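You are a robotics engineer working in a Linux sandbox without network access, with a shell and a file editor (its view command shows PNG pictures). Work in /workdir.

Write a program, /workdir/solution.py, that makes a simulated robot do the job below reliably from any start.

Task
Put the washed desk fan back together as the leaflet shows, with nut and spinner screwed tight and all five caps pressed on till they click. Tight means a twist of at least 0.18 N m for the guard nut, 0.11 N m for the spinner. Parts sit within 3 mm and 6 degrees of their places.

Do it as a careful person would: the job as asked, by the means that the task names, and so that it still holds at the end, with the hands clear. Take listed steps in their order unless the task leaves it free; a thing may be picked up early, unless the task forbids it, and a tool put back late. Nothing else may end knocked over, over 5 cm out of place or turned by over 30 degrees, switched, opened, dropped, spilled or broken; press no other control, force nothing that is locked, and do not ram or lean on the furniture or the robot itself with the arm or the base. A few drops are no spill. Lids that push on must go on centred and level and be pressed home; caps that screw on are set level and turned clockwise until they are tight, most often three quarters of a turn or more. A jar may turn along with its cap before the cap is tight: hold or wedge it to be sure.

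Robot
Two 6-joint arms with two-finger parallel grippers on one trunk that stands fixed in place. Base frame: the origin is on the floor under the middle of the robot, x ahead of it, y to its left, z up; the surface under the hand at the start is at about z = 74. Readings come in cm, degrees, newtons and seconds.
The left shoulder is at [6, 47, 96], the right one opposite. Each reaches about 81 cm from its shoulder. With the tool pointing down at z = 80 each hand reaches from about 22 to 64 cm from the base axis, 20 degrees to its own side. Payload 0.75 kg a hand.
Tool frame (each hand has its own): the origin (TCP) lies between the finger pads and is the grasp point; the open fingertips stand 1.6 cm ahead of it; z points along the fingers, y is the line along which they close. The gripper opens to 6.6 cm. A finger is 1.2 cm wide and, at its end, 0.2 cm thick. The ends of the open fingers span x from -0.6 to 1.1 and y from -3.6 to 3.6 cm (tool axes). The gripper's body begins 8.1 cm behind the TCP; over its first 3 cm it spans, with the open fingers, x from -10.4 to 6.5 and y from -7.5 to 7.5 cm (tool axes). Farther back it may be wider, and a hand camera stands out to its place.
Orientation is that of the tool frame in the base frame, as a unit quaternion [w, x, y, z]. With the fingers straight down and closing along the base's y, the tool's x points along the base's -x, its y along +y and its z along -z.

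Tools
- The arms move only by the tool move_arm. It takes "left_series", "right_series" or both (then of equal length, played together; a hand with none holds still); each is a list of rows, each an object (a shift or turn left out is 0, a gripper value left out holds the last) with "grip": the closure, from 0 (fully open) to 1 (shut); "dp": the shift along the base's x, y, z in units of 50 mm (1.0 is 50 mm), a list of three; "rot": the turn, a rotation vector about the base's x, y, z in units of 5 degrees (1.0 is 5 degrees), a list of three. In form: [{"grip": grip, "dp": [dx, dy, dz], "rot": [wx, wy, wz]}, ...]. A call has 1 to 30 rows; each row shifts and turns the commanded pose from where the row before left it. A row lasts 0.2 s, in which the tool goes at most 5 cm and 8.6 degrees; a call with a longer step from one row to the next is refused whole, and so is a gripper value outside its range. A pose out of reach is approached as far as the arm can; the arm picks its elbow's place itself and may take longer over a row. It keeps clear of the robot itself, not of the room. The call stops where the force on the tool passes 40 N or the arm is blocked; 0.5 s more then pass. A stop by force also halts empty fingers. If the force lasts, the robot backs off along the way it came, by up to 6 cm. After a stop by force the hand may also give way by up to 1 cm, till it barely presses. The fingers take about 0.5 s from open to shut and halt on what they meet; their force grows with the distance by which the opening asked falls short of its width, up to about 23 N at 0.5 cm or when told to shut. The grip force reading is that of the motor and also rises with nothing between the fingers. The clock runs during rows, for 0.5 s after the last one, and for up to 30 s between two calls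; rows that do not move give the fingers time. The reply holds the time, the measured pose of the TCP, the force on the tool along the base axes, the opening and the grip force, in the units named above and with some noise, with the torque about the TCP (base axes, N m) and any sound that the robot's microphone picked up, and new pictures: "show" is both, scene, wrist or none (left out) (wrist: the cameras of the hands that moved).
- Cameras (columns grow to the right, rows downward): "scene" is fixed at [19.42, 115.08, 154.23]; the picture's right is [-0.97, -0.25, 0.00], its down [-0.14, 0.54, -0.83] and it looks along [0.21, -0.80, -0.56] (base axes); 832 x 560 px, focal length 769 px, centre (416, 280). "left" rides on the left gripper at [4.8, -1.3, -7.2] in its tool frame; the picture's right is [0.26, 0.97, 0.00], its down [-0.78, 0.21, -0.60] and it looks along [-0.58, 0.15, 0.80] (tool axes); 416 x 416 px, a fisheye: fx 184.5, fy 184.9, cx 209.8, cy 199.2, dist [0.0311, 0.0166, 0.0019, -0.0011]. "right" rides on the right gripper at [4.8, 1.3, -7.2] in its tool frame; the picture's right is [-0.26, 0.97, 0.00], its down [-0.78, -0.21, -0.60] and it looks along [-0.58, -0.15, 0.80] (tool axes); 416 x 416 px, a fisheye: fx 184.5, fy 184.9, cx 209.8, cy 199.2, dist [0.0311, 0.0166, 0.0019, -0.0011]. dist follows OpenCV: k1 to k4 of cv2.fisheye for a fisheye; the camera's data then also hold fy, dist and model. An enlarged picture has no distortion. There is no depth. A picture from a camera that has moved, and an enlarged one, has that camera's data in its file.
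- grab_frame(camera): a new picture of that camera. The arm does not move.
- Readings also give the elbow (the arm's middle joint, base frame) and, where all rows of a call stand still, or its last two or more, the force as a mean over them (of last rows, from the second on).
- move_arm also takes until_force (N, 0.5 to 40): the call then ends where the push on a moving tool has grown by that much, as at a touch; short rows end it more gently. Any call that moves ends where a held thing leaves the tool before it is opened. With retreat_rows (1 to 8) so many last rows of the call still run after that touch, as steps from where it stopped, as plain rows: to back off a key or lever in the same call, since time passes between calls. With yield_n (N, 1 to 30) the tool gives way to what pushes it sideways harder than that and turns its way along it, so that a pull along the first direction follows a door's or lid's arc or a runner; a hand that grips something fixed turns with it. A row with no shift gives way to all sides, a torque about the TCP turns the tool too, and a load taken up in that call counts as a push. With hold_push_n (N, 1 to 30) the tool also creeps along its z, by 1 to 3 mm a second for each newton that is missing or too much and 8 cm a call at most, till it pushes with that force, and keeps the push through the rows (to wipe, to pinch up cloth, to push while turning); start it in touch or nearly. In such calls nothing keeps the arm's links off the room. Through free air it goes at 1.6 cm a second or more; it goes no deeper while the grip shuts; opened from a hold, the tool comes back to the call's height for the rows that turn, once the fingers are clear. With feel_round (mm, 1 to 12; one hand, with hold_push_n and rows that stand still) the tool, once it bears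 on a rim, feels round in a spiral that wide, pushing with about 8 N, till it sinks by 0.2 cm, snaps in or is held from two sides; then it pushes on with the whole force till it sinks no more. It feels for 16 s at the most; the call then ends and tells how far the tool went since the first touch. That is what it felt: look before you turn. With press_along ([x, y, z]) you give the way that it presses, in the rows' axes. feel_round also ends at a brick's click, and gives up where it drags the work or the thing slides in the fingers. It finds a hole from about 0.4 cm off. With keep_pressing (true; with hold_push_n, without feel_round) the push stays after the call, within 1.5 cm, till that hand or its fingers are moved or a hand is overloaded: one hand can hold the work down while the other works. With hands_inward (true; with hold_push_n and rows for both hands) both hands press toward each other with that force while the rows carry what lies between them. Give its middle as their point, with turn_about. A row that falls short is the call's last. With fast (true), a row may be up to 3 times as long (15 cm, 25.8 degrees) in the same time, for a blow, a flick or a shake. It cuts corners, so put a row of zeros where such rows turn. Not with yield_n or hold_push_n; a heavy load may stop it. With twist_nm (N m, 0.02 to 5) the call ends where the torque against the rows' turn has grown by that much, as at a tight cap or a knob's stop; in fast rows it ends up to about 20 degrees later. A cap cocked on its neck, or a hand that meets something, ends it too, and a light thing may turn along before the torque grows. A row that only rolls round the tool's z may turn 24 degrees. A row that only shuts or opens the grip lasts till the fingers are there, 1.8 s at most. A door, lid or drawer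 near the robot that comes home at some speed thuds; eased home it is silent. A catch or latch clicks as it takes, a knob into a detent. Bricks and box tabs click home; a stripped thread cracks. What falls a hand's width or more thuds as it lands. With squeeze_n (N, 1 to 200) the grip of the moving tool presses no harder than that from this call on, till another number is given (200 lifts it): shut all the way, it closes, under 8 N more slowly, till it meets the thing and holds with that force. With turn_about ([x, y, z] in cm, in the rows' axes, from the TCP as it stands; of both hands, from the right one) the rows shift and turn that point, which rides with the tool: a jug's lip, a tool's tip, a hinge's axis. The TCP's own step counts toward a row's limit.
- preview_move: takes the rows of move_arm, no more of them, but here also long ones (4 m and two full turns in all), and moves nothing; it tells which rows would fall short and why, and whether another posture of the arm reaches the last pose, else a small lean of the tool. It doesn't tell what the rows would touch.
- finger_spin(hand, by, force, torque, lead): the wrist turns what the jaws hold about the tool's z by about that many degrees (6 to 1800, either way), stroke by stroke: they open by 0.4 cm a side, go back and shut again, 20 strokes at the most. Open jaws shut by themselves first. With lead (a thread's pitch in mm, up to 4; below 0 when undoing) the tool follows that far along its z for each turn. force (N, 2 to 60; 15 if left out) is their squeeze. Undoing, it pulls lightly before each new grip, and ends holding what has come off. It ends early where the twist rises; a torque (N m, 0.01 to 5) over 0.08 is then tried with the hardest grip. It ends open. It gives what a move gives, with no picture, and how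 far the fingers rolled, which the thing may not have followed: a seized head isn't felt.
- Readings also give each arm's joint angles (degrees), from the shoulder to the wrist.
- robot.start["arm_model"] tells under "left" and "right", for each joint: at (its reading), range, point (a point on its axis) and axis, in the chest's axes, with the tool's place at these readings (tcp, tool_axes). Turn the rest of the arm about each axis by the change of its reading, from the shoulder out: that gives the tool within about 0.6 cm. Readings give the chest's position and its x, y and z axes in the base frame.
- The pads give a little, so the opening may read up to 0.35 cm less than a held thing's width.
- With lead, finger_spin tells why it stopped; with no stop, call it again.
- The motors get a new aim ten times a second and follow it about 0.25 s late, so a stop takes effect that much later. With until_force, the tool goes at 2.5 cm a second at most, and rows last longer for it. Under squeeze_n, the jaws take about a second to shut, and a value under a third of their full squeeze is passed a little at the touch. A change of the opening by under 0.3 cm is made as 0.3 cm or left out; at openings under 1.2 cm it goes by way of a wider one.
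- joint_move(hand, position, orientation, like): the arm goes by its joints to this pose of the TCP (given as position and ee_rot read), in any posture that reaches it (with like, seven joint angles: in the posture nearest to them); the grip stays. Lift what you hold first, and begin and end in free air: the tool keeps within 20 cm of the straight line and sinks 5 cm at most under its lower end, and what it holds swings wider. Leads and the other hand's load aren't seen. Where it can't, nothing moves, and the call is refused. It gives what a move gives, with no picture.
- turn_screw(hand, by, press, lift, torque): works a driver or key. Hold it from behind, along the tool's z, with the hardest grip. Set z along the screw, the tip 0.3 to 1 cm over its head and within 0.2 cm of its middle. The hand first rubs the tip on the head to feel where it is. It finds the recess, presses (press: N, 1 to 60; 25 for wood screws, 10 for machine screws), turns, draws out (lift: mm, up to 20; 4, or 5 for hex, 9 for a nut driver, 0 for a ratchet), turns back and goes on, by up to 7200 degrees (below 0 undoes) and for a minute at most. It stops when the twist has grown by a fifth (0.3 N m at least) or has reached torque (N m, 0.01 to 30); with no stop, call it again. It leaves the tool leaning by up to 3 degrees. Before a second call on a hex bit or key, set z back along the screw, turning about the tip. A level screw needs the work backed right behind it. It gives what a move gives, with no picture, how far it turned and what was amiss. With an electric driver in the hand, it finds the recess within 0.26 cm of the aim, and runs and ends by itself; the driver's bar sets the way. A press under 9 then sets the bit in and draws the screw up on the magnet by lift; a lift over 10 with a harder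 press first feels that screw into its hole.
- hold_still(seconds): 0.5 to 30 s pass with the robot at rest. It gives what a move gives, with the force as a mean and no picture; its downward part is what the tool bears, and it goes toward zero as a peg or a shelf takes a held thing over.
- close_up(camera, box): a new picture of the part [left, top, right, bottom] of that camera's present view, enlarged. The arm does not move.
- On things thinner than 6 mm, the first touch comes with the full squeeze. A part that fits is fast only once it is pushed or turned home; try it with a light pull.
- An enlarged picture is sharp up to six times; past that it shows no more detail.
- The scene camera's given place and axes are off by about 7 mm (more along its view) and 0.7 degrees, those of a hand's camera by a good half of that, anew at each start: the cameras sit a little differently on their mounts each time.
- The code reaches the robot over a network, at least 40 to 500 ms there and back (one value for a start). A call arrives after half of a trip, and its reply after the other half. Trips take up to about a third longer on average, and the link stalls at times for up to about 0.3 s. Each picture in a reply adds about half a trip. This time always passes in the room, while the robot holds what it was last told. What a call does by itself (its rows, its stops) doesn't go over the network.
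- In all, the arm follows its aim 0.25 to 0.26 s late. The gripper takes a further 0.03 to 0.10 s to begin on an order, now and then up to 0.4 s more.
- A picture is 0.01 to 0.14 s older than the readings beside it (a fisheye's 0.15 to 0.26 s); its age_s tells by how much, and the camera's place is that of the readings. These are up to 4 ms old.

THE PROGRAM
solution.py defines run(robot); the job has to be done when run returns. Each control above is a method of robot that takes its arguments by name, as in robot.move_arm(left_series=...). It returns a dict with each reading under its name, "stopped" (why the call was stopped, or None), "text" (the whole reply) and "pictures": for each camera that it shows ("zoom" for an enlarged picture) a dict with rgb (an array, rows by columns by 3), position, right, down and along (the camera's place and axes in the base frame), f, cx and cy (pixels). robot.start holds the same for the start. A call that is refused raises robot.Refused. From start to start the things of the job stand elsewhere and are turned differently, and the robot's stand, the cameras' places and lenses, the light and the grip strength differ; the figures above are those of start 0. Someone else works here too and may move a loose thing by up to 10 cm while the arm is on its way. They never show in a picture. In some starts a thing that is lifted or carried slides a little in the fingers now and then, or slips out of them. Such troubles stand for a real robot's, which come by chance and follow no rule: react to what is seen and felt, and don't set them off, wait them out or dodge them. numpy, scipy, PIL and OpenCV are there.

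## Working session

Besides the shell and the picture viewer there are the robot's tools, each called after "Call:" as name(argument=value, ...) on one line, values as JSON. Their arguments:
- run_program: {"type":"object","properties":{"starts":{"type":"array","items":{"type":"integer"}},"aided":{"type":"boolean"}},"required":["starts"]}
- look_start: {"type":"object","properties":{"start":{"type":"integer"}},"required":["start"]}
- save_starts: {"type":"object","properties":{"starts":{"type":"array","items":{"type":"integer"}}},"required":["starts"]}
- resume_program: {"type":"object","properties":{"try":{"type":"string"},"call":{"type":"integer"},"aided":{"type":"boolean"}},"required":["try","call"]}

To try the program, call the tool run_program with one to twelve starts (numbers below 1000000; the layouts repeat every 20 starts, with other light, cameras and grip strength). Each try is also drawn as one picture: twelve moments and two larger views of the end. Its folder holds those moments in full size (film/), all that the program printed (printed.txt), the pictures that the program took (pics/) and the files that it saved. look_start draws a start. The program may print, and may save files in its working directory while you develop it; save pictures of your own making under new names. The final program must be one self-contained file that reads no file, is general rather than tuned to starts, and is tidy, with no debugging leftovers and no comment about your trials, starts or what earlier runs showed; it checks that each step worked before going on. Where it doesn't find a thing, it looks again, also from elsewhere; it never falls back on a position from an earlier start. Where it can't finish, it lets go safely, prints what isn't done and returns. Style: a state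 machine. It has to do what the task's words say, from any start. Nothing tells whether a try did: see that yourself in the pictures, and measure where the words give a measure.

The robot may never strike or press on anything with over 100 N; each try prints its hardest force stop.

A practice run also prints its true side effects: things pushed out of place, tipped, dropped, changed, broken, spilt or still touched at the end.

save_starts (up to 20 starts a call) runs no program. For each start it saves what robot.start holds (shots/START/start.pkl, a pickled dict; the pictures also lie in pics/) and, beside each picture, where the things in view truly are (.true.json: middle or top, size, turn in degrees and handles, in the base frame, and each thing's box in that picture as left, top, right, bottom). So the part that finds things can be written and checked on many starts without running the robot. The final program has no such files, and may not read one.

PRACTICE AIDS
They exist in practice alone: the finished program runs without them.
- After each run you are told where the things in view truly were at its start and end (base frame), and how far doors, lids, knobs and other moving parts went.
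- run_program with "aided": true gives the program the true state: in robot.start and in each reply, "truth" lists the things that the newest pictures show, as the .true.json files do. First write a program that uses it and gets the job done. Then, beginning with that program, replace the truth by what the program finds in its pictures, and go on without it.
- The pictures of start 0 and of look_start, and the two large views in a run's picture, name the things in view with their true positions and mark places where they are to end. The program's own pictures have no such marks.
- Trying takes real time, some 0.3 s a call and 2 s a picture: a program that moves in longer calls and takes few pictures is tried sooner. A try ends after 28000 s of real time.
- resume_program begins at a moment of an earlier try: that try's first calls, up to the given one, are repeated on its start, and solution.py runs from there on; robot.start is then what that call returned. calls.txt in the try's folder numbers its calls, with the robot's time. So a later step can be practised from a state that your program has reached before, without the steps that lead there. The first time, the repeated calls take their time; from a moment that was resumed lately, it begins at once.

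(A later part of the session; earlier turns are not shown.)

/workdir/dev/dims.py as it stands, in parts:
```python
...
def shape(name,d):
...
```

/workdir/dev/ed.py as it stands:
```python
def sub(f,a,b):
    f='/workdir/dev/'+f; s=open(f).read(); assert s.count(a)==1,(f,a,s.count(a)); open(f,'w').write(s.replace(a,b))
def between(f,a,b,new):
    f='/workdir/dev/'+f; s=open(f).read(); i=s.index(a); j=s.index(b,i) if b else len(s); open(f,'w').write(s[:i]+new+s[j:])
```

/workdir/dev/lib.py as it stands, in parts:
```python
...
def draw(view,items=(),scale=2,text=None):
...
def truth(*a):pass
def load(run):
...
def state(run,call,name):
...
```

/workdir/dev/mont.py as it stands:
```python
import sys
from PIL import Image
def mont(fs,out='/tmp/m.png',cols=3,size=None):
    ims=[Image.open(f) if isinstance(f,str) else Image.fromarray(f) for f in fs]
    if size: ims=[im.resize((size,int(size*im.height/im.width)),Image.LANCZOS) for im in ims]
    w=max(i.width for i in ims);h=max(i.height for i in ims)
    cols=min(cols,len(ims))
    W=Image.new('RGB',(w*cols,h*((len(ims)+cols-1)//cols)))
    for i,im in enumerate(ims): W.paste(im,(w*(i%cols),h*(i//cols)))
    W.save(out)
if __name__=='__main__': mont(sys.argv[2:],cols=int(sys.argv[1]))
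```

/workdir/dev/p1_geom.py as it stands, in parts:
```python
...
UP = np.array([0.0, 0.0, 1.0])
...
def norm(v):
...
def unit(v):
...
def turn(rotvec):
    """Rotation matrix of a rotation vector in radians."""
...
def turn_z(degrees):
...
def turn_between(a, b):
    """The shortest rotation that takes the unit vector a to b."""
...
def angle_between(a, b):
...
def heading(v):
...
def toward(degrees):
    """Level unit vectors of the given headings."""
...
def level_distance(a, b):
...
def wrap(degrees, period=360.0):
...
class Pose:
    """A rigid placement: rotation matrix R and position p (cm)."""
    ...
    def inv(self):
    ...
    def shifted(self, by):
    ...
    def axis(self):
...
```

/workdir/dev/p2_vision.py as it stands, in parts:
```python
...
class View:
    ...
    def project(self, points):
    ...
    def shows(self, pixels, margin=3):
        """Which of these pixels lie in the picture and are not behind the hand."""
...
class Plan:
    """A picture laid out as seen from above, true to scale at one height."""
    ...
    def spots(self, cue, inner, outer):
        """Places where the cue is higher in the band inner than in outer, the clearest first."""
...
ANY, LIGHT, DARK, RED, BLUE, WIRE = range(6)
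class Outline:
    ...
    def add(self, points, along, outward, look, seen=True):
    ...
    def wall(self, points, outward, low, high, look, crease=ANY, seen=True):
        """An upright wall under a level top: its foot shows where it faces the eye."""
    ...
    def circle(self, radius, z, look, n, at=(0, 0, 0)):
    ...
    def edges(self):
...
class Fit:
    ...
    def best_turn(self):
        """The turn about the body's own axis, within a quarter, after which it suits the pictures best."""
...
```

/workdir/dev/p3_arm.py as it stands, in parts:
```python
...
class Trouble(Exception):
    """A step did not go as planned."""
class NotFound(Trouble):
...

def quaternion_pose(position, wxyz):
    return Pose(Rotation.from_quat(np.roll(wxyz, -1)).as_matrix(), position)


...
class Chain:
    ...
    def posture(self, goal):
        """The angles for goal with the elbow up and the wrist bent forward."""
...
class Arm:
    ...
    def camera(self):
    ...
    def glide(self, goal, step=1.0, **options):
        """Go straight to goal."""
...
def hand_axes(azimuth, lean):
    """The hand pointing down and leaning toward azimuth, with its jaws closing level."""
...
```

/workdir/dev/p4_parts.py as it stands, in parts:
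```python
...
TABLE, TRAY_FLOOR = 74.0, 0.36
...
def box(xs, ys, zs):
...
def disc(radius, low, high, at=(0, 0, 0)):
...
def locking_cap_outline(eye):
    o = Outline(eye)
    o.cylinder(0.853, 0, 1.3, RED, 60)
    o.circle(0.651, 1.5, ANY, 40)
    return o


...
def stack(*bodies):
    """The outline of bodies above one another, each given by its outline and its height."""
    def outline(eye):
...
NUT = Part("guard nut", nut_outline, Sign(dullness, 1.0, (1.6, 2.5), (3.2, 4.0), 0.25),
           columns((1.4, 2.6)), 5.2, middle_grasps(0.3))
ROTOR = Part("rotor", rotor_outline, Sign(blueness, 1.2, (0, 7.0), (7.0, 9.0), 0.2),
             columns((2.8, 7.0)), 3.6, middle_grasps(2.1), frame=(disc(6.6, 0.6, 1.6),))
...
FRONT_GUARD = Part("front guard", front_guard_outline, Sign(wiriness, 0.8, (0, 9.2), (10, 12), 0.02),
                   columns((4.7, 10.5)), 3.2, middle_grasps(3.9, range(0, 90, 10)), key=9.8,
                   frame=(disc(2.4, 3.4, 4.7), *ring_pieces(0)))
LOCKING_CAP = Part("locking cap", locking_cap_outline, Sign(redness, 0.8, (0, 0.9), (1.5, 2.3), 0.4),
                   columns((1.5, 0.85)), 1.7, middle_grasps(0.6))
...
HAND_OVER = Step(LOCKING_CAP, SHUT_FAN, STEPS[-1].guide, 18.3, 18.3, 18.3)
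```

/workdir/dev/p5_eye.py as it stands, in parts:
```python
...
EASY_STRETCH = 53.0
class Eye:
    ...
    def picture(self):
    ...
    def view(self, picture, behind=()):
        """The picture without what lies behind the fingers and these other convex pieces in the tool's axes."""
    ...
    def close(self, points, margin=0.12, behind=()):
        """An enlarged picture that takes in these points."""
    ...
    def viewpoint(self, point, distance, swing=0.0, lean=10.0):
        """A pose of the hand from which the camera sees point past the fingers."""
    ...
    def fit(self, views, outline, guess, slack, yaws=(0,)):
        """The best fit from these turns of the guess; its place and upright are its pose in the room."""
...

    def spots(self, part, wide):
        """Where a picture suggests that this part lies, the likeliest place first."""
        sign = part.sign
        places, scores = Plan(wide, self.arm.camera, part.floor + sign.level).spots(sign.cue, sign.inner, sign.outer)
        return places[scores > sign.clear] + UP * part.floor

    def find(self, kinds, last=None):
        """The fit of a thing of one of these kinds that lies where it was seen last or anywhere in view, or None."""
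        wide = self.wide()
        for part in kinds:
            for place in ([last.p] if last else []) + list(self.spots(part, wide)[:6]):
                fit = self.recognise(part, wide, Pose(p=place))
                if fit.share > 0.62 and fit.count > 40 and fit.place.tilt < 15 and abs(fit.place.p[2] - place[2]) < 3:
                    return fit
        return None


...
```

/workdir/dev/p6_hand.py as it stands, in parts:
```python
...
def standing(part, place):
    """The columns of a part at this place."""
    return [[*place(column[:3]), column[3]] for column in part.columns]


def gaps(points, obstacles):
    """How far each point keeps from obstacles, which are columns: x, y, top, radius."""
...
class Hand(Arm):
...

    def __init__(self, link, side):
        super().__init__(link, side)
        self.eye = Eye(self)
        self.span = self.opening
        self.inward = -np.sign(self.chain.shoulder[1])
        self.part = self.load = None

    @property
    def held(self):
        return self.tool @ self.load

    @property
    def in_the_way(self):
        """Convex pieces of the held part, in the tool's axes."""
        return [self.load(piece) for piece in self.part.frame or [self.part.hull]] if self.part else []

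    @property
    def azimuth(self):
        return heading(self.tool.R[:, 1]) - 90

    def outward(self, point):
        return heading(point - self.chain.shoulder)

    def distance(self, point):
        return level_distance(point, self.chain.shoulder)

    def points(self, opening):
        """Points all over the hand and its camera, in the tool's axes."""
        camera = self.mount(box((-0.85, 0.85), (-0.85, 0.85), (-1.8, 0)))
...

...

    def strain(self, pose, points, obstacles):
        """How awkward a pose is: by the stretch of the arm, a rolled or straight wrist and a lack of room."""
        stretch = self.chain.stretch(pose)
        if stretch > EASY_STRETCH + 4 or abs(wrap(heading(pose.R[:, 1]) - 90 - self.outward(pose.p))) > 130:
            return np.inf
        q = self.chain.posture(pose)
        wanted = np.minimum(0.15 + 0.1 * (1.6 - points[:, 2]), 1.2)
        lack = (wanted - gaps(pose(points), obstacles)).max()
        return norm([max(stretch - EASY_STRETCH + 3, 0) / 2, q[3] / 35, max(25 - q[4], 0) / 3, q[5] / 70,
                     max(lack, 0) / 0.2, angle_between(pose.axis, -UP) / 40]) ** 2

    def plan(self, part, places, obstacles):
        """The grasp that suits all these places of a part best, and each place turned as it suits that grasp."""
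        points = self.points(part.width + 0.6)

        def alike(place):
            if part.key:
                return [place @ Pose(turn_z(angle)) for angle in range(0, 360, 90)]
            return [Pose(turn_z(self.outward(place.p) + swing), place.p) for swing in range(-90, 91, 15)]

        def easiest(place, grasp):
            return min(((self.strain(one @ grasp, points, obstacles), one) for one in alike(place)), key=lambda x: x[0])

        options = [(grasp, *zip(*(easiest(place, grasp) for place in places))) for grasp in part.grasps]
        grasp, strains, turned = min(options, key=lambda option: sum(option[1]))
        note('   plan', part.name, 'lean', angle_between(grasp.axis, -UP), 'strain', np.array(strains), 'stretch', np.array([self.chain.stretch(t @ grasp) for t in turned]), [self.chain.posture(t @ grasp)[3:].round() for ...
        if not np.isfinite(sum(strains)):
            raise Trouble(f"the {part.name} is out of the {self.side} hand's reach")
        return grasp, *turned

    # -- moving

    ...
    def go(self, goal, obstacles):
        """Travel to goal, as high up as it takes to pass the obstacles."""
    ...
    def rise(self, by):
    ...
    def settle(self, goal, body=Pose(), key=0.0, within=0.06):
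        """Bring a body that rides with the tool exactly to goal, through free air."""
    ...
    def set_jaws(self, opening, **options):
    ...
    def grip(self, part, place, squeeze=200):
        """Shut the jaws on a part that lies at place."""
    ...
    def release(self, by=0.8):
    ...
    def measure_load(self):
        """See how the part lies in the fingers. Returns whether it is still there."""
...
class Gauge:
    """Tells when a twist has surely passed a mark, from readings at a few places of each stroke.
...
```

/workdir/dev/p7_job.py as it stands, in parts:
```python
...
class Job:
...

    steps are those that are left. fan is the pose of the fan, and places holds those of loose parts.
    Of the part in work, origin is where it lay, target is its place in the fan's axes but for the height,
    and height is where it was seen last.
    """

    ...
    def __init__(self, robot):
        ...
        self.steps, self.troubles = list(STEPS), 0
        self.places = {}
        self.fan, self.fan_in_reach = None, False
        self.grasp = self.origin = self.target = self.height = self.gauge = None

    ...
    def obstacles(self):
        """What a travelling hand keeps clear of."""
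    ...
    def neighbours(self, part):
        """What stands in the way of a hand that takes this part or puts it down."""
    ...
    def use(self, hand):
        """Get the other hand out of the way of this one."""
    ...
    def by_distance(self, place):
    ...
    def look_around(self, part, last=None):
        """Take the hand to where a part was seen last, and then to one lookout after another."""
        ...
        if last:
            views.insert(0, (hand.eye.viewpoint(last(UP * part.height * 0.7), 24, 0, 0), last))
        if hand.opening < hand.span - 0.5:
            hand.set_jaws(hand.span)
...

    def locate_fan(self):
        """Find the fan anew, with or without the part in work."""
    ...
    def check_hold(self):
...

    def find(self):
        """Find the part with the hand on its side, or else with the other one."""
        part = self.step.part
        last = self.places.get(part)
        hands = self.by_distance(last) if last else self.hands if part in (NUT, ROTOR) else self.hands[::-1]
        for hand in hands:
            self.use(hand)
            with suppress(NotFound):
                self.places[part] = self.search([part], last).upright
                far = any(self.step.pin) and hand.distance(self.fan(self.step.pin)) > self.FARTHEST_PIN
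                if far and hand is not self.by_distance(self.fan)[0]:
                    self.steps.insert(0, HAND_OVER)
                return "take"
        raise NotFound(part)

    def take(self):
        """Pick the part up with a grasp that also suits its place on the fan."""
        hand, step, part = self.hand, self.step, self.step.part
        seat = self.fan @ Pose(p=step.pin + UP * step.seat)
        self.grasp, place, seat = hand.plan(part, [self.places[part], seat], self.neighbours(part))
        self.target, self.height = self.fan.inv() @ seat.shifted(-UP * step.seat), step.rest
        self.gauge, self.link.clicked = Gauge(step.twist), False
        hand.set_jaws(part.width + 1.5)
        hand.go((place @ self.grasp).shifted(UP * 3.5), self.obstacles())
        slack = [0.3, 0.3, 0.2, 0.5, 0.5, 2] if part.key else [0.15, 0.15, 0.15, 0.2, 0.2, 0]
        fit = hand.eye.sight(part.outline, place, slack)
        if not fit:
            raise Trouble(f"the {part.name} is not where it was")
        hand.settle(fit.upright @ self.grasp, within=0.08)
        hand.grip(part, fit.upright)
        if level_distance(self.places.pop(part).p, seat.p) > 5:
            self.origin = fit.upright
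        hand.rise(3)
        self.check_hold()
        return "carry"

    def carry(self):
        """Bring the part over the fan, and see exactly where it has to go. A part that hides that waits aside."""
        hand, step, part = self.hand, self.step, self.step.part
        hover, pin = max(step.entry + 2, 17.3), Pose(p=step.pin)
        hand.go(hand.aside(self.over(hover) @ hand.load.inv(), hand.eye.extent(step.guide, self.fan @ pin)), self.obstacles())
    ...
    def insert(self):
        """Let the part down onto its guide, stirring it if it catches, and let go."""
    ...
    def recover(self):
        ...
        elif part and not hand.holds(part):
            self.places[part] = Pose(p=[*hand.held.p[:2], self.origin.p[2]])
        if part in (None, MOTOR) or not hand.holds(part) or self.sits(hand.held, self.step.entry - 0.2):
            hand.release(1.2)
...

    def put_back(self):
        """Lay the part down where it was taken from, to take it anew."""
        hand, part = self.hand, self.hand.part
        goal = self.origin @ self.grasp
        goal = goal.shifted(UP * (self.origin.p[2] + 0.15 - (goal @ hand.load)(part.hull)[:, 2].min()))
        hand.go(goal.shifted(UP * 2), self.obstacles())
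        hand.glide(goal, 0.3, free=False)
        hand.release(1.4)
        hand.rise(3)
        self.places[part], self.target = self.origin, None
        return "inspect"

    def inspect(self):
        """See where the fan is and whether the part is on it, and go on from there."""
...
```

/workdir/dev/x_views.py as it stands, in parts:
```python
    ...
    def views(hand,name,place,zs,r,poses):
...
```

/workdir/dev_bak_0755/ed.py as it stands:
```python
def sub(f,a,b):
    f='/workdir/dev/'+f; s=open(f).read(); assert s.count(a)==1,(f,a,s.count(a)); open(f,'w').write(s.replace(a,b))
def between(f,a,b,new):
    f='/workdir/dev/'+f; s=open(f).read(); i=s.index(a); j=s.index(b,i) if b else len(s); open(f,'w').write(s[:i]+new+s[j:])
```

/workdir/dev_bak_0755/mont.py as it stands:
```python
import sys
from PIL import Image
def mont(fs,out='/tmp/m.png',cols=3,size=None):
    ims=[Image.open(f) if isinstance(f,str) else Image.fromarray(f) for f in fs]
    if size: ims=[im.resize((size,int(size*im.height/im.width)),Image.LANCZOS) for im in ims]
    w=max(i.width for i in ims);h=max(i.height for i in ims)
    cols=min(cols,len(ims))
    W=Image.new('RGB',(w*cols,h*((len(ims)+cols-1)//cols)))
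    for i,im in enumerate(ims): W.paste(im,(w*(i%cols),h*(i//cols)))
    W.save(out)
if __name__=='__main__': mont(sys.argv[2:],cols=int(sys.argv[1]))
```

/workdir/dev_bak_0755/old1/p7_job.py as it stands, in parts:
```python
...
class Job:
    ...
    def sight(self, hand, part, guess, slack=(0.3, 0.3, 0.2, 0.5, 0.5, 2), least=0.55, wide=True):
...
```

```bash
cd /workdir && cat > /tmp/a.py <<'E'
exec(open('/workdir/dev/lib.py').read())
ims=[]
L,link,arms,eyes=load('runs/026_start85')
for c in range(671,740):
    n,k,r=L[c]
    for cam,p in r.get('pictures',{}).items():
        if c in(671,679,680,687,720,721): ims.append(cv2.resize(p['rgb'][100:420,300:620] if cam=='scene' else p['rgb'],(416,416)))
        print(c,cam,end='; ')
L,link,arms,eyes=load('runs/026_start80')
for c in range(960,1003):
    n,k,r=L[c]
    for cam,p in r.get('pictures',{}).items():
        if cam=='zoom' and len(ims)<12: ims.append(cv2.resize(p['rgb'],(416,416))); print(c,end=' ')
mont(ims,cols=4,size=380)
E
python3 /tmp/a.py
```

```text
671 scene; 679 right; 680 zoom; 681 right; 682 zoom; 687 right; 688 zoom; 693 right; 697 right; 701 right; 705 right; 709 right; 713 right; 720 left; 721 zoom; 722 zoom; 727 left; 731 left; 735 left; 736 zoom; 964 972 973 977 983 989 
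```

View /tmp/m.png

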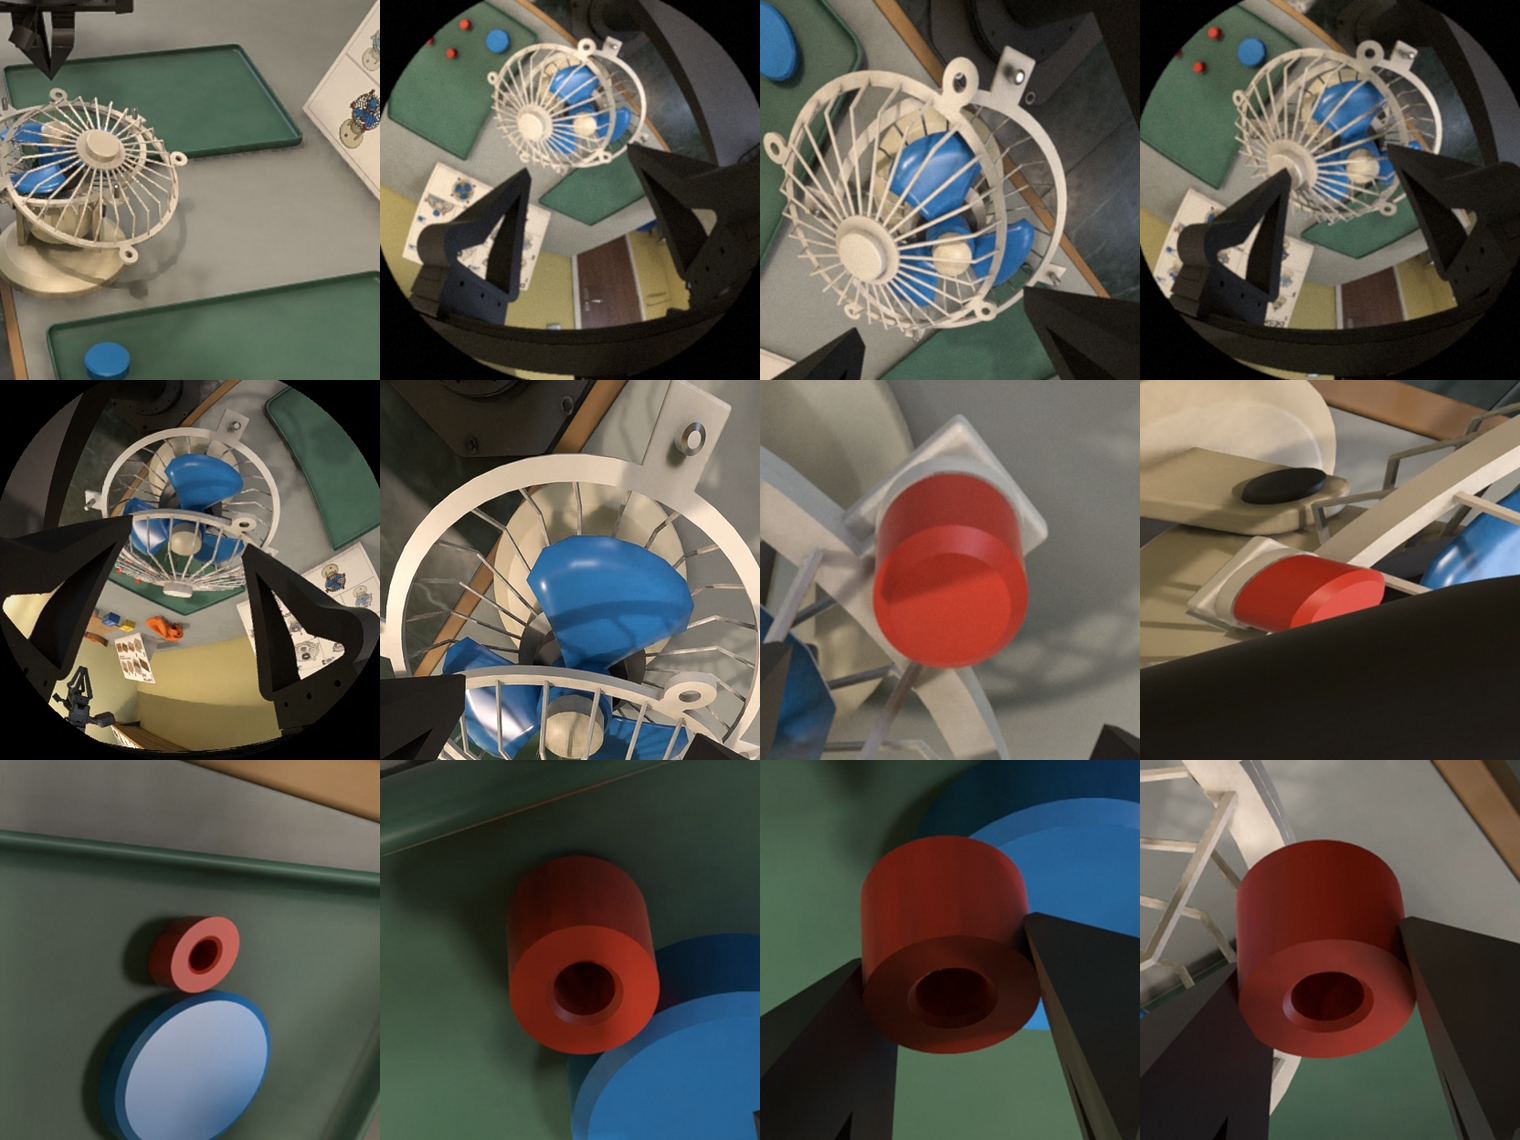

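```bash
cd /workdir/dev && cat > /tmp/e.py <<'E'
import sys; sys.path.insert(0,'/workdir/dev')
from ed import *
between('p2_vision.py','    def wall(self','    def round_wall','''    def wall(self, points, outward, low, high, look, crease=ANY, seen=True):
        """An upright wall between two level faces. An edge shows where the wall or its face is turned to the eye."""
        facing = (outward * unit(self.eye - points)).sum(-1) > 0
        along = np.cross(UP, outward)
        for z, face in ((low, self.eye[2] < low), (high, self.eye[2] > high)):
            self.add(points + UP * z, along, outward, np.where(facing & face, crease, look), (facing | face) & seen)

''')
E
python3 /tmp/e.py; cd /workdir; cat > /tmp/a.py <<'E'
exec(open('/workdir/dev/lib.py').read())
run='runs/026_start85'
L,link,arms,eyes=load(run)
job=state(run,682,'find'); hand=job.right
def at(c):
    for _,_,x in L[:c+1]: job.link.readings.update(x)
LIES=[turn(np.radians(t)*toward(h)) for t,n in ((0,1),(22,6),(45,10),(180,1)) for h in np.arange(n)*360/n]
part=FRONT_GUARD; ims=[]
for cw,cz in((679,680),(687,688)):
    at(cw); wide=hand.eye.view(L[cw][2]['pictures']['right']); zoom=hand.eye.view(L[cz][2]['pictures']['zoom'])
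    s=part.sign
    pl,sc=Plan(wide,hand.camera,74+15).spots(s.cue,s.inner,s.outer); print(pl[:4],sc[:4])
    mid=np.array([*(pl[0][:2] if len(pl) else (35,-4)),89.])
    for views in([wide],[wide,zoom]):
        t=time.time()
        fits=sorted((hand.eye.fit(views,part.outline,Pose(R,mid)@Pose(p=-UP*1.5),[1.5,1.5,2,8,8,12]) for R in LIES),key=lambda f:-f.share)
        print(time.time()-t)
        for f in fits[:5]:
            g=hand.eye.fit([wide,zoom],part.outline,f.place,[.7,.7,1,4,4,5]); print(round(f.share,2),f.place(UP*2.35),round(f.place.tilt),'->',round(g.share,2),g.place(UP*2.35),round(g.place.tilt))
        ims.append(draw(views[-1],[(part.outline,fits[0].pose)],2))
mont(ims,cols=2,size=600)
E
python3 /tmp/a.py
```

```text
[[34.25 -4.5   0.  ]] [0.06]
2.9133641719818115
0.42 [34.27 -2.31 85.18] 179 -> 0.38 [34.26 -2.3  85.12] 180
0.4 [36.65 -3.   88.94] 55 -> 0.32 [36.59 -3.16 89.03] 56
0.38 [32.29 -5.54 88.04] 47 -> 0.35 [32.29 -5.54 88.02] 47
0.38 [34.8  -3.23 90.41] 8 -> 0.31 [34.79 -3.23 90.52] 8
0.37 [37.62 -5.75 87.81] 17 -> 0.63 [37.42 -6.87 89.06] 22
5.820607662200928
0.37 [34.27 -2.3  85.13] 180 -> 0.37 [34.27 -2.3  85.13] 180
0.34 [34.53 -2.72 89.8 ] 4 -> 0.34 [34.53 -2.71 89.85] 4
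0.34 [32.32 -4.99 87.93] 43 -> 0.34 [32.2  -5.08 87.96] 44
0.33 [34.78 -3.25 90.73] 6 -> 0.33 [34.77 -3.27 90.74] 6
0.33 [35.66 -4.24 86.46] 21 -> 0.31 [35.68 -4.21 86.41] 21
[[34.5  -4.25  0.  ]] [0.11]
3.30346941947937
0.35 [36.07 -3.22 89.09] 47 -> 0.29 [36.39 -3.14 88.69] 47
0.34 [34.61 -2.85 86.29] 174 -> 0.26 [34.61 -2.82 86.29] 175
0.33 [34.74 -3.54 89.75] 7 -> 0.29 [34.69 -3.63 89.79] 6
0.32 [34.61 -3.41 86.82] 40 -> 0.27 [34.59 -3.38 86.79] 40
0.32 [35.19 -5.53 85.58] 44 -> 0.29 [35.08 -5.42 85.61] 43
5.4005396366119385
0.31 [34.47 -2.36 86.  ] 173 -> 0.29 [34.47 -2.41 86.05] 173
0.29 [35.6  -2.86 88.28] 20 -> 0.27 [35.6  -2.8  88.16] 20
0.28 [36.18 -4.63 88.93] 42 -> 0.28 [36.17 -4.69 88.88] 42
0.28 [34.24 -3.67 89.09] 22 -> 0.28 [34.24 -3.66 89.08] 22
0.28 [34.89 -2.8  90.36] 5 -> 0.29 [34.87 -3.   90.6 ] 4
```

```bash
cd /workdir; cat > dev/gs.py <<'E'
class Scatter:
    """Finds the poses, however tilted, in which the rims of a body lie on edges of a picture."""

    def __init__(self, view, outline):
        self.view = view
        points, along, _, look, _ = outline(UP * 100).edges()
        rims = np.flatnonzero(abs((along * unit(np.cross(UP, points))).sum(1)) > 0.9999)
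        rims = rims[::len(rims) // 80]
        self.middle = points[rims].mean(0)
        self.points = np.stack([points[rims], points[rims] + 0.01 * along[rims]]) - self.middle
        smooth = cv2.GaussianBlur(view.rgb, (0, 0), 0.8)
        down, right = np.gradient(smooth, axis=(0, 1))
        running = np.angle(-((right + 1j * down) ** 2).sum(-1), deg=True) / 2
        edge = (cv2.Canny(np.uint8(smooth), 20, 40) > 0) & (view.hidden == 0)
        self.gaps = np.array([ndimage.distance_transform_edt(~edge | (abs(wrap(running - way, 180)) > 15))
                              for way in range(0, 180, 15)])

    def scores(self, turns, places, near):
        at, ahead = self.view.project(self.points[:, None] @ turns.inv().as_matrix() + places[:, None])
        way = np.rint(np.angle((ahead - at) @ [1, 1j], deg=True) / 15).astype(int) % 12
        column, row = np.clip(np.rint(at), 0, near.shape[1] - 1).astype(int).transpose(2, 0, 1)
        return (near[way, row, column] * self.view.shows(at)).mean(1)

    def poses(self, middle, spread, N=20000, K=200):
        random = np.random.default_rng(0)
        size = abs(self.points).max()
        turns, places = Rotation.random(N, random), middle + random.normal(size=(N, 3)) * spread
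        for scale in 0.08 * 0.7 ** np.arange(6):
            blur = scale * size * self.view.focal[0] / norm(middle)
            near = np.exp(-0.5 * (self.gaps / blur) ** 2)
            near -= ndimage.gaussian_filter(near, (0, 3 * blur, 3 * blur))
            if len(turns)>K:
                best = np.argsort(-self.scores(turns, places, near))[:K]
                turns, places = turns[best], places[best]
            each = np.repeat(np.arange(K), 40)
            jitter = random.normal(size=(len(each), 6)) * scale * (np.arange(len(each)) % 40 > 0)[:, None]
            turns, places = Rotation.from_rotvec(1.5*jitter[:, :3]) * turns[each], places[each] + size * jitter[:, 3:]
            s = self.scores(turns, places, near).reshape(K, 40)
            best = s.argmax(1) + 40 * np.arange(K)
            turns, places, s = turns[best], places[best], s.max(1)
        found=[]
        for i in np.argsort(-s):
            pose = Pose(turns[i].as_matrix(), places[i]) @ Pose(p=-self.middle); pose.s=s[i]
            if all(norm(pose(UP*size)-o(UP*size))+norm(pose.p-o.p)>0.3*size for o in found): found.append(pose)
        return found[:10]
E
cat > /tmp/a.py <<'E'
exec(open('/workdir/dev/lib.py').read())
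exec(open('/workdir/dev/gs.py').read())
run='runs/026_start85'
L,link,arms,eyes=load(run)
job=state(run,682,'find'); hand=job.right
def at(c):
    for _,_,x in L[:c+1]: job.link.readings.update(x)
part=FRONT_GUARD; ims=[]
for cw,cz in((679,680),(687,688)):
    at(cw); wide=hand.eye.view(L[cw][2]['pictures']['right']); zoom=hand.eye.view(L[cz][2]['pictures']['zoom'])
    mid=np.array([34.3,-4.5,89.])
    for v in(wide,zoom):
        t=time.time()
        ps=Scatter(v,part.outline).poses(hand.camera.inv()(mid),3)
        print(time.time()-t)
        for p in ps:
            P=hand.camera@p
            g=hand.eye.fit([wide,zoom],part.outline,P,[.3,.3,.5,3,3,6]); print(round(p.s,2),P(UP*2.35),round(P.tilt),'->',round(g.share,2),g.place(UP*2.35),round(g.place.tilt))
E
python3 /tmp/a.py
```

```text
3.758885145187378
0.22 [37.39 -7.01 89.72] 18 -> 0.64 [37.42 -6.87 89.06] 23
0.18 [34.51 -5.65 89.83] 8 -> 0.3 [34.36 -5.86 89.79] 10
0.18 [36.92 -5.66 85.17] 164 -> 0.39 [36.6 -5.6 85.2] 159
0.17 [36.8  -5.67 85.69] 148 -> 0.44 [36.48 -5.52 85.12] 157
0.16 [37.74  1.37 89.59] 71 -> 0.29 [37.71  1.32 89.73] 73
0.16 [36.59 -3.97 86.31] 17 -> 0.31 [36.6  -3.91 86.35] 20
0.16 [31.65  1.06 86.9 ] 26 -> 0.28 [31.63  1.05 86.62] 27
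0.16 [35.74 -5.33 84.19] 148 -> 0.29 [35.46 -5.3  85.07] 144
0.15 [33.29 -3.34 90.25] 11 -> 0.27 [33.42 -3.17 90.24] 7
0.15 [37.27 -5.83 84.08] 150 -> 0.3 [37.14 -5.91 84.48] 151
3.316258192062378
0.2 [37.5  -6.84 89.02] 24 -> 0.63 [37.42 -6.87 89.06] 23
0.17 [36.49 -5.65 84.61] 159 -> 0.43 [36.48 -5.52 85.1 ] 157
0.17 [32.88 -2.27 89.57] 12 -> 0.29 [33.2  -2.24 89.53] 8
0.15 [36.58 -5.63 86.26] 153 -> 0.4 [36.48 -5.52 85.11] 157
0.15 [33.8  -1.9  86.54] 13 -> 0.32 [33.89 -1.68 86.  ] 14
0.15 [35.36 -5.   85.09] 130 -> 0.35 [35.94 -5.37 85.04] 131
0.15 [36.84 -4.49 83.99] 162 -> 0.28 [37.   -3.88 83.63] 157
0.15 [36.1  -4.74 85.42] 28 -> 0.32 [36.42 -4.43 84.7 ] 32
0.15 [36.14 -1.06 84.41] 171 -> 0.31 [35.98 -1.   84.03] 168
0.14 [42.65 -4.61 87.01] 31 -> 0.32 [42.83 -4.39 86.35] 33
3.6830527782440186
0.15 [37.35 -7.27 89.85] 18 -> 0.73 [37.45 -6.92 89.11] 22
0.15 [37.08  2.11 87.94] 57 -> 0.25 [36.99  2.1  87.9 ] 59
0.15 [36.79 -5.79 84.2 ] 168 -> 0.3 [36.53 -5.7  84.46] 165
0.14 [37.9  -6.84 85.29] 154 -> 0.22 [37.94 -6.55 85.06] 153
0.14 [37.23 -5.24 85.92] 125 -> 0.28 [37.22 -5.11 86.01] 125
0.14 [29.28  2.45 81.77] 59 -> 0.26 [29.29  2.68 82.13] 60
0.14 [35.5   0.68 85.7 ] 123 -> 0.38 [35.99  0.41 85.69] 123
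0.14 [34.35 -0.58 87.81] 96 -> 0.22 [34.79 -0.64 87.9 ] 100
0.13 [ 31.84 -10.26  82.44] 64 -> 0.25 [ 31.76 -10.28  82.08] 66
0.13 [32.21  0.43 86.27] 91 -> 0.26 [32.55  0.26 86.38] 88
3.073836326599121
0.15 [35.88 -4.55 86.17] 56 -> 0.26 [36.02 -4.52 86.24] 54
0.15 [33.57  0.04 82.12] 38 -> 0.25 [33.35  0.24 82.5 ] 37
0.14 [32.5  -1.59 81.43] 108 -> 0.26 [32.65 -1.59 81.64] 106
0.14 [36.96 -8.93 85.24] 29 -> 0.27 [37.19 -9.09 85.1 ] 29
0.14 [32.4  -3.56 84.05] 47 -> 0.23 [32.25 -3.41 84.27] 43
0.14 [30.   -1.7  84.81] 17 -> 0.24 [29.82 -1.79 84.9 ] 16
0.14 [34.03 -3.74 87.44] 44 -> 0.25 [34.08 -3.69 87.21] 45
0.14 [33.39 -0.68 82.34] 95 -> 0.23 [33.03 -0.47 82.21] 97
0.13 [36.35 -3.73 85.6 ] 58 -> 0.28 [36.41 -3.67 85.5 ] 57
0.13 [36.95 -6.37 81.92] 26 -> 0.28 [37.11 -6.36 81.68] 24
```

```bash
cd /workdir/dev && grep -h "plan " ../runs/02[46]*/notes.txt | sed 's/.*plan \(.*\) lean.*strain \[\([^]]*\)\].*/\1|\2/' | awk -F'|' '{n=split($2,a," "); for(i=1;i<=n;i++) if(a[i]>m[$1" "i]) m[$1" "i]=a[i]} END{for(k in m) printf "%s %s; ", k, m[k]}'; cat > /tmp/e.py <<'E'
import sys; sys.path.insert(0,'/workdir/dev')
from ed import *
open('/workdir/dev/p2_vision.py','a').write('''

class RimSearch:
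    """Finds the poses, however tilted, in which the round rims of a body lie on the edges of a picture."""

    WAYS, SEEDS, SHOOTS = 12, 200, 40

    def __init__(self, view, outline):
        self.view = view
        points, along, *_ = outline(UP * 100).edges()
        rims = np.flatnonzero(abs((along * unit(np.cross(UP, points))).sum(1)) > 0.9999)
        rims = rims[::len(rims) // 80]
        self.middle = points[rims].mean(0)
        self.points = np.stack([points[rims], points[rims] + 0.01 * along[rims]]) - self.middle
        self.size = abs(self.points).max()
        smooth = cv2.GaussianBlur(view.rgb, (0, 0), 0.8)
        down, right = np.gradient(smooth, axis=(0, 1))
        running = np.angle(-((right + 1j * down) ** 2).sum(-1), deg=True) / 2
        plain = (cv2.Canny(np.uint8(smooth), 20, 40) == 0) | (view.hidden > 0)
        self.gaps = np.array([ndimage.distance_transform_edt(plain | (abs(wrap(running - way, 180)) > 15))
                              for way in np.arange(self.WAYS) * 180 / self.WAYS])

    def scores(self, turns, places, blur):
        """How much nearer than by chance the rims lie to edges that run their way."""
        near = np.exp(-0.5 * (self.gaps / blur) ** 2)
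        near -= ndimage.gaussian_filter(near, (0, 3 * blur, 3 * blur))
        at, ahead = self.view.project(self.points[:, None] @ turns.inv().as_matrix() + places[:, None])
        way = np.rint(np.angle((ahead - at) @ [1, 1j]) / np.pi * self.WAYS).astype(int) % self.WAYS
        column, row = np.clip(np.rint(at), 0, np.array(near.shape[:0:-1]) - 1).astype(int).transpose(2, 0, 1)
        return (near[way, row, column] * self.view.shows(at)).mean(1)

    def poses(self, middle, spread):
        """The best poses that differ from one another, with the body near this point in the camera's axes."""
        random = np.random.default_rng(0)
        pixels = self.size * self.view.focal[0] / norm(middle)
        places = middle + random.normal(size=(100 * self.SEEDS, 3)) * spread
        turns = Rotation.from_quat(random.normal(size=(len(places), 4)))
        best = np.argsort(-self.scores(turns, places, 0.08 * pixels))[:self.SEEDS]
        for scale in 0.08 * 0.7 ** np.arange(6):
            each = np.repeat(best, self.SHOOTS)
            moves = random.normal(size=(len(each), 6)) * scale
            moves[::self.SHOOTS] = 0
            turns = Rotation.from_rotvec(1.5 * moves[:, :3]) * turns[each]
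            places = places[each] + self.size * moves[:, 3:]
            scores = self.scores(turns, places, scale * pixels)
            best = scores.reshape(self.SEEDS, -1).argmax(1) + self.SHOOTS * np.arange(self.SEEDS)
        found, marks = [], np.outer([0, self.size], UP)
        for i in best[np.argsort(-scores[best])]:
            pose = Pose(turns[i].as_matrix(), places[i]) @ Pose(p=-self.middle)
            if all(norm(pose(marks) - other(marks)) > 0.25 * self.size for other in found):
                found.append(pose)
        return found[:8]
''')
sub('p4_parts.py','''    o.circle(0.651, 1.5, ANY, 40)
''','''    o.circle(0.651, 1.5, ANY, 40)
    o.circle(0.42, 0, ANY, 40)
''')
sub('p4_parts.py','''    @property
    def hull(self):
        return disc(max(np.hypot(x, y) + radius for x, y, _, radius in self.columns), 0, self.height)
''','''    @property
    def radius(self):
        return max(np.hypot(x, y) + radius for x, y, _, radius in self.columns)

    @property
    def hull(self):
        return disc(self.radius, 0, self.height)

    @property
    def all_grasps(self):
        """A part that lies wholly between the jaws may be held from any side."""
        if self.radius > self.width:
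            return self.grasps
        sides = (hand_axes(0, lean) for lean in range(-180, 180, 6))
        return [Pose(axes, UP * self.height / 2 - axes @ [0.33, 0, 1.3]) for axes in sides]
''')
between('p5_eye.py','    def spots(self, part, wide):','    def find(self','''    def recognise_fallen(self, part, wide, place):
        """The fit of a part that lies near this place, in whatever way, or None."""
        middle, camera, size = place + UP * part.height / 2, self.arm.camera, max(part.width, part.radius)
        views = [wide, self.close(middle + box(*[(-size / 2, size / 2)] * 3), 0.4)]
        search = RimSearch(views[1], part.outline)
        flip = Pose().turned(np.diag([1, -1, -1]), search.middle)
        slack = [*np.array([0.04, 0.04, 0.06]) * search.size, 3, 3, 6 if part.key else 0]
        fits = [self.fit(views, part.outline, camera @ pose @ twin, slack)
                for pose in search.poses(camera.inv()(middle), 0.3 * search.size) for twin in (Pose(), flip)]
        fit = max(fits, key=lambda one: one.share + 0.02 * one.place.axis[2])
        fit = self.fit(views, part.outline, fit.place, slack, (0, fit.best_turn()) if part.key else (0,))
        return fit if fit.share > (0.55 if part.key else 0.62) and fit.count > 40 else None

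    def spots(self, part, wide, above=0.0):
        """Where a picture suggests that this part lies, this far above its floor, the likeliest place first."""
        sign, floor = part.sign, part.floor + above
        places, scores = Plan(wide, self.arm.camera, floor + sign.level).spots(sign.cue, sign.inner, sign.outer)
        return list(places[scores > sign.clear][:6] + UP * floor)

''')
sub('p5_eye.py',"list(self.spots(part, wide)[:6])","self.spots(part, wide)")
sub('p6_hand.py','''    return [[*place(column[:3]), column[3]] for column in part.columns]''','''    slope = norm(place.axis[:2])
    return [[*place(top) + UP * slope * radius, radius] for *top, radius in part.columns]''')
between('p6_hand.py','    def strain(self','    # -- moving','''    def strain(self, pose, points, obstacles):
        """How awkward a pose is: by the stretch of the arm, a rolled or straight wrist and a lack of room."""
        stretch, swing = self.chain.stretch(pose), wrap(heading(pose.R[:, 1]) - 90 - self.outward(pose.p))
        if stretch > EASY_STRETCH + 4 or abs(swing) > 130 or pose.axis[2] > -0.4:
            return np.inf
        q = self.chain.posture(pose)
        room = gaps(pose(points), obstacles)
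        lack = (np.minimum(0.15 + 0.1 * (1.6 - points[:, 2]), 1.2) - room).max()
        return norm([max(stretch - EASY_STRETCH + 3, 0) / 2, q[3] / 35, max(25 - q[4], 0) / 3, q[5] / 70,
                     max(lack, 0) / 0.2, min(room.min(), 0) / 0.08, angle_between(pose.axis, -UP) / 40]) ** 2

    def alike(self, part, place):
        """The poses in which a part at this place looks the same."""
        angles = range(0, 360, 90) if part.key else np.arange(0, 360, 15) + self.outward(place.p) - place.yaw
        return [place @ Pose(turn_z(angle)) for angle in angles]

    def plan(self, part, places, obstacles, grasps=None):
        """The grasp that suits all these places of a part best, and each place turned as it suits that grasp."""
        points, turns = self.points(part.width + 0.6), [self.alike(part, place) for place in places]

        def easiest(poses, grasp):
            return min(((self.strain(one @ grasp, points, obstacles), one) for one in poses), key=lambda x: x[0])

        options = [(grasp, *zip(*(easiest(poses, grasp) for poses in turns))) for grasp in grasps or part.grasps]
        grasp, strains, turned = min(options, key=lambda option: sum(option[1]))
        note('   plan', part.name, 'lean', angle_between(grasp.axis, -UP), 'strain', np.array(strains), 'stretch', np.array([self.chain.stretch(t @ grasp) for t in turned]), [self.chain.posture(t @ grasp)[3:].round() for t in turned], 'gaps', np.array([gaps((t @ grasp)(points), obstacles).min() for t in turned]))  #dev
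        if max(strains) > 30:
            raise Trouble(f"the {part.name} is out of the {self.side} hand's reach")
        return grasp, *turned

''')
E
python3 /tmp/e.py; cd /workdir; cat > /tmp/a.py <<'E'
exec(open('/workdir/dev/lib.py').read())
run='runs/026_start80'
L,link,arms,eyes=load(run)
print([f for f in os.listdir(run) if f.startswith('state_9')])
job=state(run,973,'take'); hand=job.right
def at(c):
    for _,_,x in L[:c+1]: job.link.readings.update(x)
for c in range(966,990):
    for cam in L[c][2].get('pictures',{}): print(c,cam,end='; ')
part=LOCKING_CAP; ims=[]
cw=max(c for c in range(960,973) if 'right' in L[c][2].get('pictures',{})); cz=973
at(cw); wide=hand.eye.view(L[cw][2]['pictures']['right']); zoom=hand.eye.view(L[cz][2]['pictures']['zoom'])
hand.eye.close=lambda *a,**k: zoom
def trace(eye,views,outline,guess,fit): print(round(fit.share,2),fit.count,guess(UP*.75),round(guess.tilt),fit.place(UP*.75),round(fit.place.tilt))
t=time.time();f=hand.eye.recognise_fallen(part,wide,job.places[part].p);print(time.time()-t)
note=print
o=job.origin; 
for goal in [o]+[Pose(turn_between(UP,toward(hand.outward(o.p)+s)),o.p+UP*part.radius) for s in(-90,90)]:
  for src in (f.place,Pose(turn_between(UP,toward(hand.outward(o.p)+90)),o.p+UP*part.radius),Pose(turn_between(UP,toward(hand.outward(o.p)+10)),o.p+UP*part.radius)):
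    t=time.time()
    with suppress(Trouble): hand.plan(part,[src,goal],job.neighbours(part),part.all_grasps)
  print(time.time()-t)
E
python3 /tmp/a.py
```

```text
front guard 1 8.03; guard nut 2 1.46; front guard 2 6.76; rotor 1 5.64; fan 1 5.44; locking cap 1 7.37; rotor 2 2.3; fan 2 5.86; locking cap 2 15.08; spinner 1 7.79; spinner 2 8.17; centre cap 1 6.73; rear guard 1 2.62; centre cap 2 5.43; rear guard 2 inf; guard nut 1 4.9; ['state_964_find.pkl', 'state_962_check.pkl', 'state_973_take.pkl', 'state_97_find.pkl', 'state_937_insert.pkl', 'state_928_carry.pkl', 'state_992_insert.pkl', 'state_919_take.pkl', 'state_964_proceed.pkl', 'state_912_proceed.pkl', 'state_951_press.pkl', 'state_983_carry.pkl', 'state_912_find.pkl', 'state_910_check.pkl']
971 right; 972 zoom; 973 zoom; 977 zoom; 983 zoom; 984 right; 989 zoom; 0.96 302 [ 32.09 -13.26  75.27] 179 [ 32.08 -13.26  75.26] 180
0.77 302 [ 32.09 -13.26  75.39] 1 [ 32.08 -13.24  75.42] 0
0.96 302 [ 32.05 -13.15  75.04] 178 [ 32.07 -13.16  75.07] 180
0.76 302 [ 32.06 -13.15  75.16] 2 [ 32.06 -13.14  75.21] 1
0.75 302 [ 32.09 -13.33  75.59] 1 [ 32.09 -13.32  75.57] 0
0.94 302 [ 32.1  -13.33  75.47] 179 [ 32.1  -13.34  75.42] 180
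0.64 302 [ 32.1  -13.2   75.21] 55 [ 32.08 -13.22  75.19] 56
0.67 302 [ 32.08 -13.11  75.14] 125 [ 32.05 -13.09  75.15] 124
0.63 302 [ 32.09 -13.29  75.4 ] 52 [ 32.09 -13.31  75.39] 54
0.67 302 [ 32.08 -13.19  75.32] 128 [ 32.06 -13.19  75.34] 127
0.93 302 [ 32.06 -13.42  75.54] 177 [ 32.1  -13.39  75.51] 180
0.72 302 [ 32.07 -13.41  75.66] 3 [ 32.09 -13.38  75.66] 1
0.63 302 [ 32.1  -13.42  75.61] 53 [ 32.11 -13.42  75.61] 53
0.67 302 [ 32.09 -13.33  75.53] 127 [ 32.08 -13.29  75.54] 126
0.63 302 [ 32.07 -13.14  75.06] 54 [ 32.06 -13.14  75.05] 56
0.67 302 [ 32.05 -13.04  74.99] 126 [ 32.04 -13.01  75.01] 124
0.96 302 [ 32.08 -13.26  75.26] 180 [ 32.08 -13.26  75.25] 180
3.8872005939483643
   plan locking cap lean 180.0 strain [0.02  inf] stretch [42.93 65.  ] [array([ 0., 45., 10.]), array([180., 105., 180.])] gaps [ 0.94 -8.03]
   plan locking cap lean 66.0 strain [26.01 10.38] stretch [53.25 49.29] [array([-36.,  55., -57.]), array([-80.,  54., 109.])] gaps [-0.31  0.1 ]
   plan locking cap lean 180.0 strain [inf inf] stretch [40.67 65.  ] [array([ 160.,   53., -160.]), array([180., 105., 180.])] gaps [-0.67 -8.03]
0.44390273094177246
   plan locking cap lean 126.0 strain [ 7.87 36.76] stretch [47.8  55.19] [array([  48.,   78., -142.]), array([-46.,  67., -53.])] gaps [ 0.68 -0.36]
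   plan locking cap lean 90.0 strain [14.01 10.98] stretch [51.85 52.88] [array([ -1.,  44., -88.]), array([ 1., 49., 88.])] gaps [-0.22 -0.17]
   plan locking cap lean 114.00000000000001 strain [ 7.45 29.43] stretch [55.31 53.77] [array([ -2.,  58., -10.]), array([-33.,  58., 118.])] gaps [ 0.14 -0.32]
0.7404987812042236
   plan locking cap lean 126.0 strain [ 7.87 42.07] stretch [47.8  54.39] [array([  48.,   78., -142.]), array([48., 64., 49.])] gaps [ 0.68 -0.41]
   plan locking cap lean 90.0 strain [14.01 14.01] stretch [51.85 51.85] [array([ -1.,  44., -88.]), array([ -1.,  44., -88.])] gaps [-0.22 -0.22]
   plan locking cap lean 114.00000000000001 strain [ 7.45 34.8 ] stretch [55.31 52.83] [array([ -2.,  58., -10.]), array([  36.,   54., -121.])] gaps [ 0.14 -0.37]
0.5920333862304688
```

```bash
cd /workdir/dev && cat > /tmp/e.py <<'E'
import sys; sys.path.insert(0,'/workdir/dev')
from ed import *
sub('p7_job.py','''    steps are those that are left. fan is the pose of the fan, and places holds those of loose parts.
    Of the part in work, origin is where it lay, target is its place in the fan's axes but for the height,
    and height is where it was seen last.
''','''    steps are those that are left. fan is the pose of the fan, places holds those of loose parts, and fallen the kinds
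    of part of which one has left the fingers. Of the part in work, origin is where it lay on the table, way_back is
    where the hand can lay it down, target is its place in the fan's axes but for the height, and height is where it
    was seen last.
''')
sub('p7_job.py','''        self.places = {}
''','''        self.places, self.fallen = {}, set()
''')
sub('p7_job.py','self.grasp = self.origin = self.target','self.grasp = self.origin = self.way_back = self.target')
sub('p7_job.py','''            views.insert(0, (hand.eye.viewpoint(last(UP * part.height * 0.7), 24, 0, 0), last))
''','''            point = np.minimum(last(UP * part.height * 0.7), [np.inf, np.inf, TABLE + 13])
            views.insert(0, (hand.eye.viewpoint(point, 24, 0, 0), last))
''')
sub('p7_job.py','''    def locate_fan(self):''','''    def search_fallen(self, part, last):
        """The fit of a part that may lie in any way, on the table or on the fan."""
        eye = self.hand.eye
        for _ in self.look_around(part, last):
            wide = eye.wide()
            on_fan = [spot for spot in eye.spots(part, wide, self.step.seat) if level_distance(spot, self.fan.p) < 8.5]
            for spot in on_fan + eye.spots(part, wide):
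                fit = eye.recognise_fallen(part, wide, spot)
                if fit:
                    return fit
        raise NotFound(part)

    def locate_fan(self):''')
between('p7_job.py','    def find(self):','    def carry(self):','''    def find(self):
        """Find the part with the hand on its side, or else with the other one."""
        part = self.step.part
        last = self.places.get(part)
        hands = self.by_distance(last) if last else self.hands if part in (NUT, ROTOR) else self.hands[::-1]
        for hand in hands:
            self.use(hand)
            with suppress(NotFound):
                self.places[part] = self.search([part], last).upright
                return "take"
        raise NotFound(part)

    def find_fallen(self):
        """Find a part of a kind that has fallen, and see how it lies."""
        part = self.step.part
        for hand in self.by_distance(self.origin):
            self.use(hand)
            with suppress(NotFound):
                fit = self.search_fallen(part, self.places.get(part))
                truth(part)  #dev
                stands = fit.place.tilt < 4 and fit.place.p[2] < TABLE + 3
                self.places[part] = fit.upright if stands else fit.place
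                return "take" if stands else "set_upright"
        raise NotFound(part)

    def pick_up(self, place):
        """Grip the part that lies near this place, and lift it."""
        hand, part = self.hand, self.step.part
        hand.set_jaws(part.width + 1.5)
        hand.go((place @ self.grasp).shifted(UP * 3.5), self.obstacles())
        upright = place.tilt < 1
        slack = np.array([0.3, 0.3, 0.2, 0.5, 0.5, 2] if part.key else [0.15, 0.15, 0.15, 0.2, 0.2, 0])
        fit = hand.eye.sight(part.outline, place, slack if upright else slack + [0, 0, 0, 3, 3, 0])
        if not fit:
            raise Trouble(f"the {part.name} is not where it was")
        place = fit.upright if upright else fit.place
        hand.settle(place @ self.grasp, within=0.08)
        hand.grip(part, place)
        del self.places[part]
        hand.rise(3)

    def set_upright(self):
        """Take up a part that lies askew, to put it back upright, or on its side if no grasp allows for that."""
        hand, part, origin = self.hand, self.step.part, self.origin
        ways = toward(hand.outward(origin.p) + np.array([90, -90, 60, -60, 120, -120]))
        on_side = [Pose(turn_between(UP, way), origin.p + UP * part.radius) for way in ways if part.radius < part.width]
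        for goal in (origin, *on_side):
            with suppress(OutOfReach):
                self.grasp, place, goal = hand.plan(part, [self.places[part], goal], self.neighbours(part), part.all_grasps)
                self.way_back, self.target = goal @ self.grasp, None
                self.pick_up(place)
                hand.measure_load()
                return "put_back"
        raise OutOfReach(part)

    def take(self):
        """Pick the part up with a grasp that also suits its place on the fan."""
        hand, part = self.hand, self.step.part
        far = any(self.step.pin) and hand.distance(self.fan(self.step.pin)) > self.FARTHEST_PIN
        if far and hand is not self.by_distance(self.fan)[0]:
            self.steps.insert(0, HAND_OVER)
        step = self.step
        seat = self.fan @ Pose(p=step.pin + UP * step.seat)
        self.grasp, place, seat = hand.plan(part, [self.places[part], seat], self.neighbours(part))
        self.target, self.height = self.fan.inv() @ seat.shifted(-UP * step.seat), step.rest
        self.gauge, self.link.clicked = Gauge(step.twist), False
        if place.p[2] < TABLE + 3:
            self.origin = place
        self.way_back = (place if level_distance(place.p, seat.p) > 5 else self.origin) @ self.grasp
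        self.pick_up(place)
        self.check_hold()
        return "carry"

''')
between('p7_job.py','    def put_back(self):','    def inspect(self):','''    def put_back(self):
        """Lay the part down, to take it anew."""
        hand, part, goal = self.hand, self.hand.part, self.way_back
        meant, real = ((goal @ load)(part.hull)[:, 2].min() for load in (self.grasp.inv(), hand.load))
        goal = goal.shifted(UP * (meant + 0.1 - real))
        hand.go(goal.shifted(UP * 2), self.obstacles())
        hand.glide(goal, 0.3, free=False)
        self.places[part], self.target = hand.held, None
        hand.release(1.4)
        hand.rise(3)
        return "inspect"

''')
sub('p7_job.py','''            self.places[part] = Pose(p=[*hand.held.p[:2], self.origin.p[2]])
''','''            self.places[part] = hand.held
            self.fallen.add(part)
''')
sub('p3_arm.py','''def quaternion_pose''','''class OutOfReach(Trouble):
    def __init__(self, part):
        super().__init__(f"the {part.name} is out of reach")


def quaternion_pose''')
sub('p6_hand.py','''            raise Trouble(f"the {part.name} is out of the {self.side} hand's reach")''','''            raise OutOfReach(part)''')
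E
python3 /tmp/e.py; grep -n '"find"' p7_job.py
```

```text
209:        return "find"
428:        return "find" if self.steps else "finish"
479:            return "find"
```

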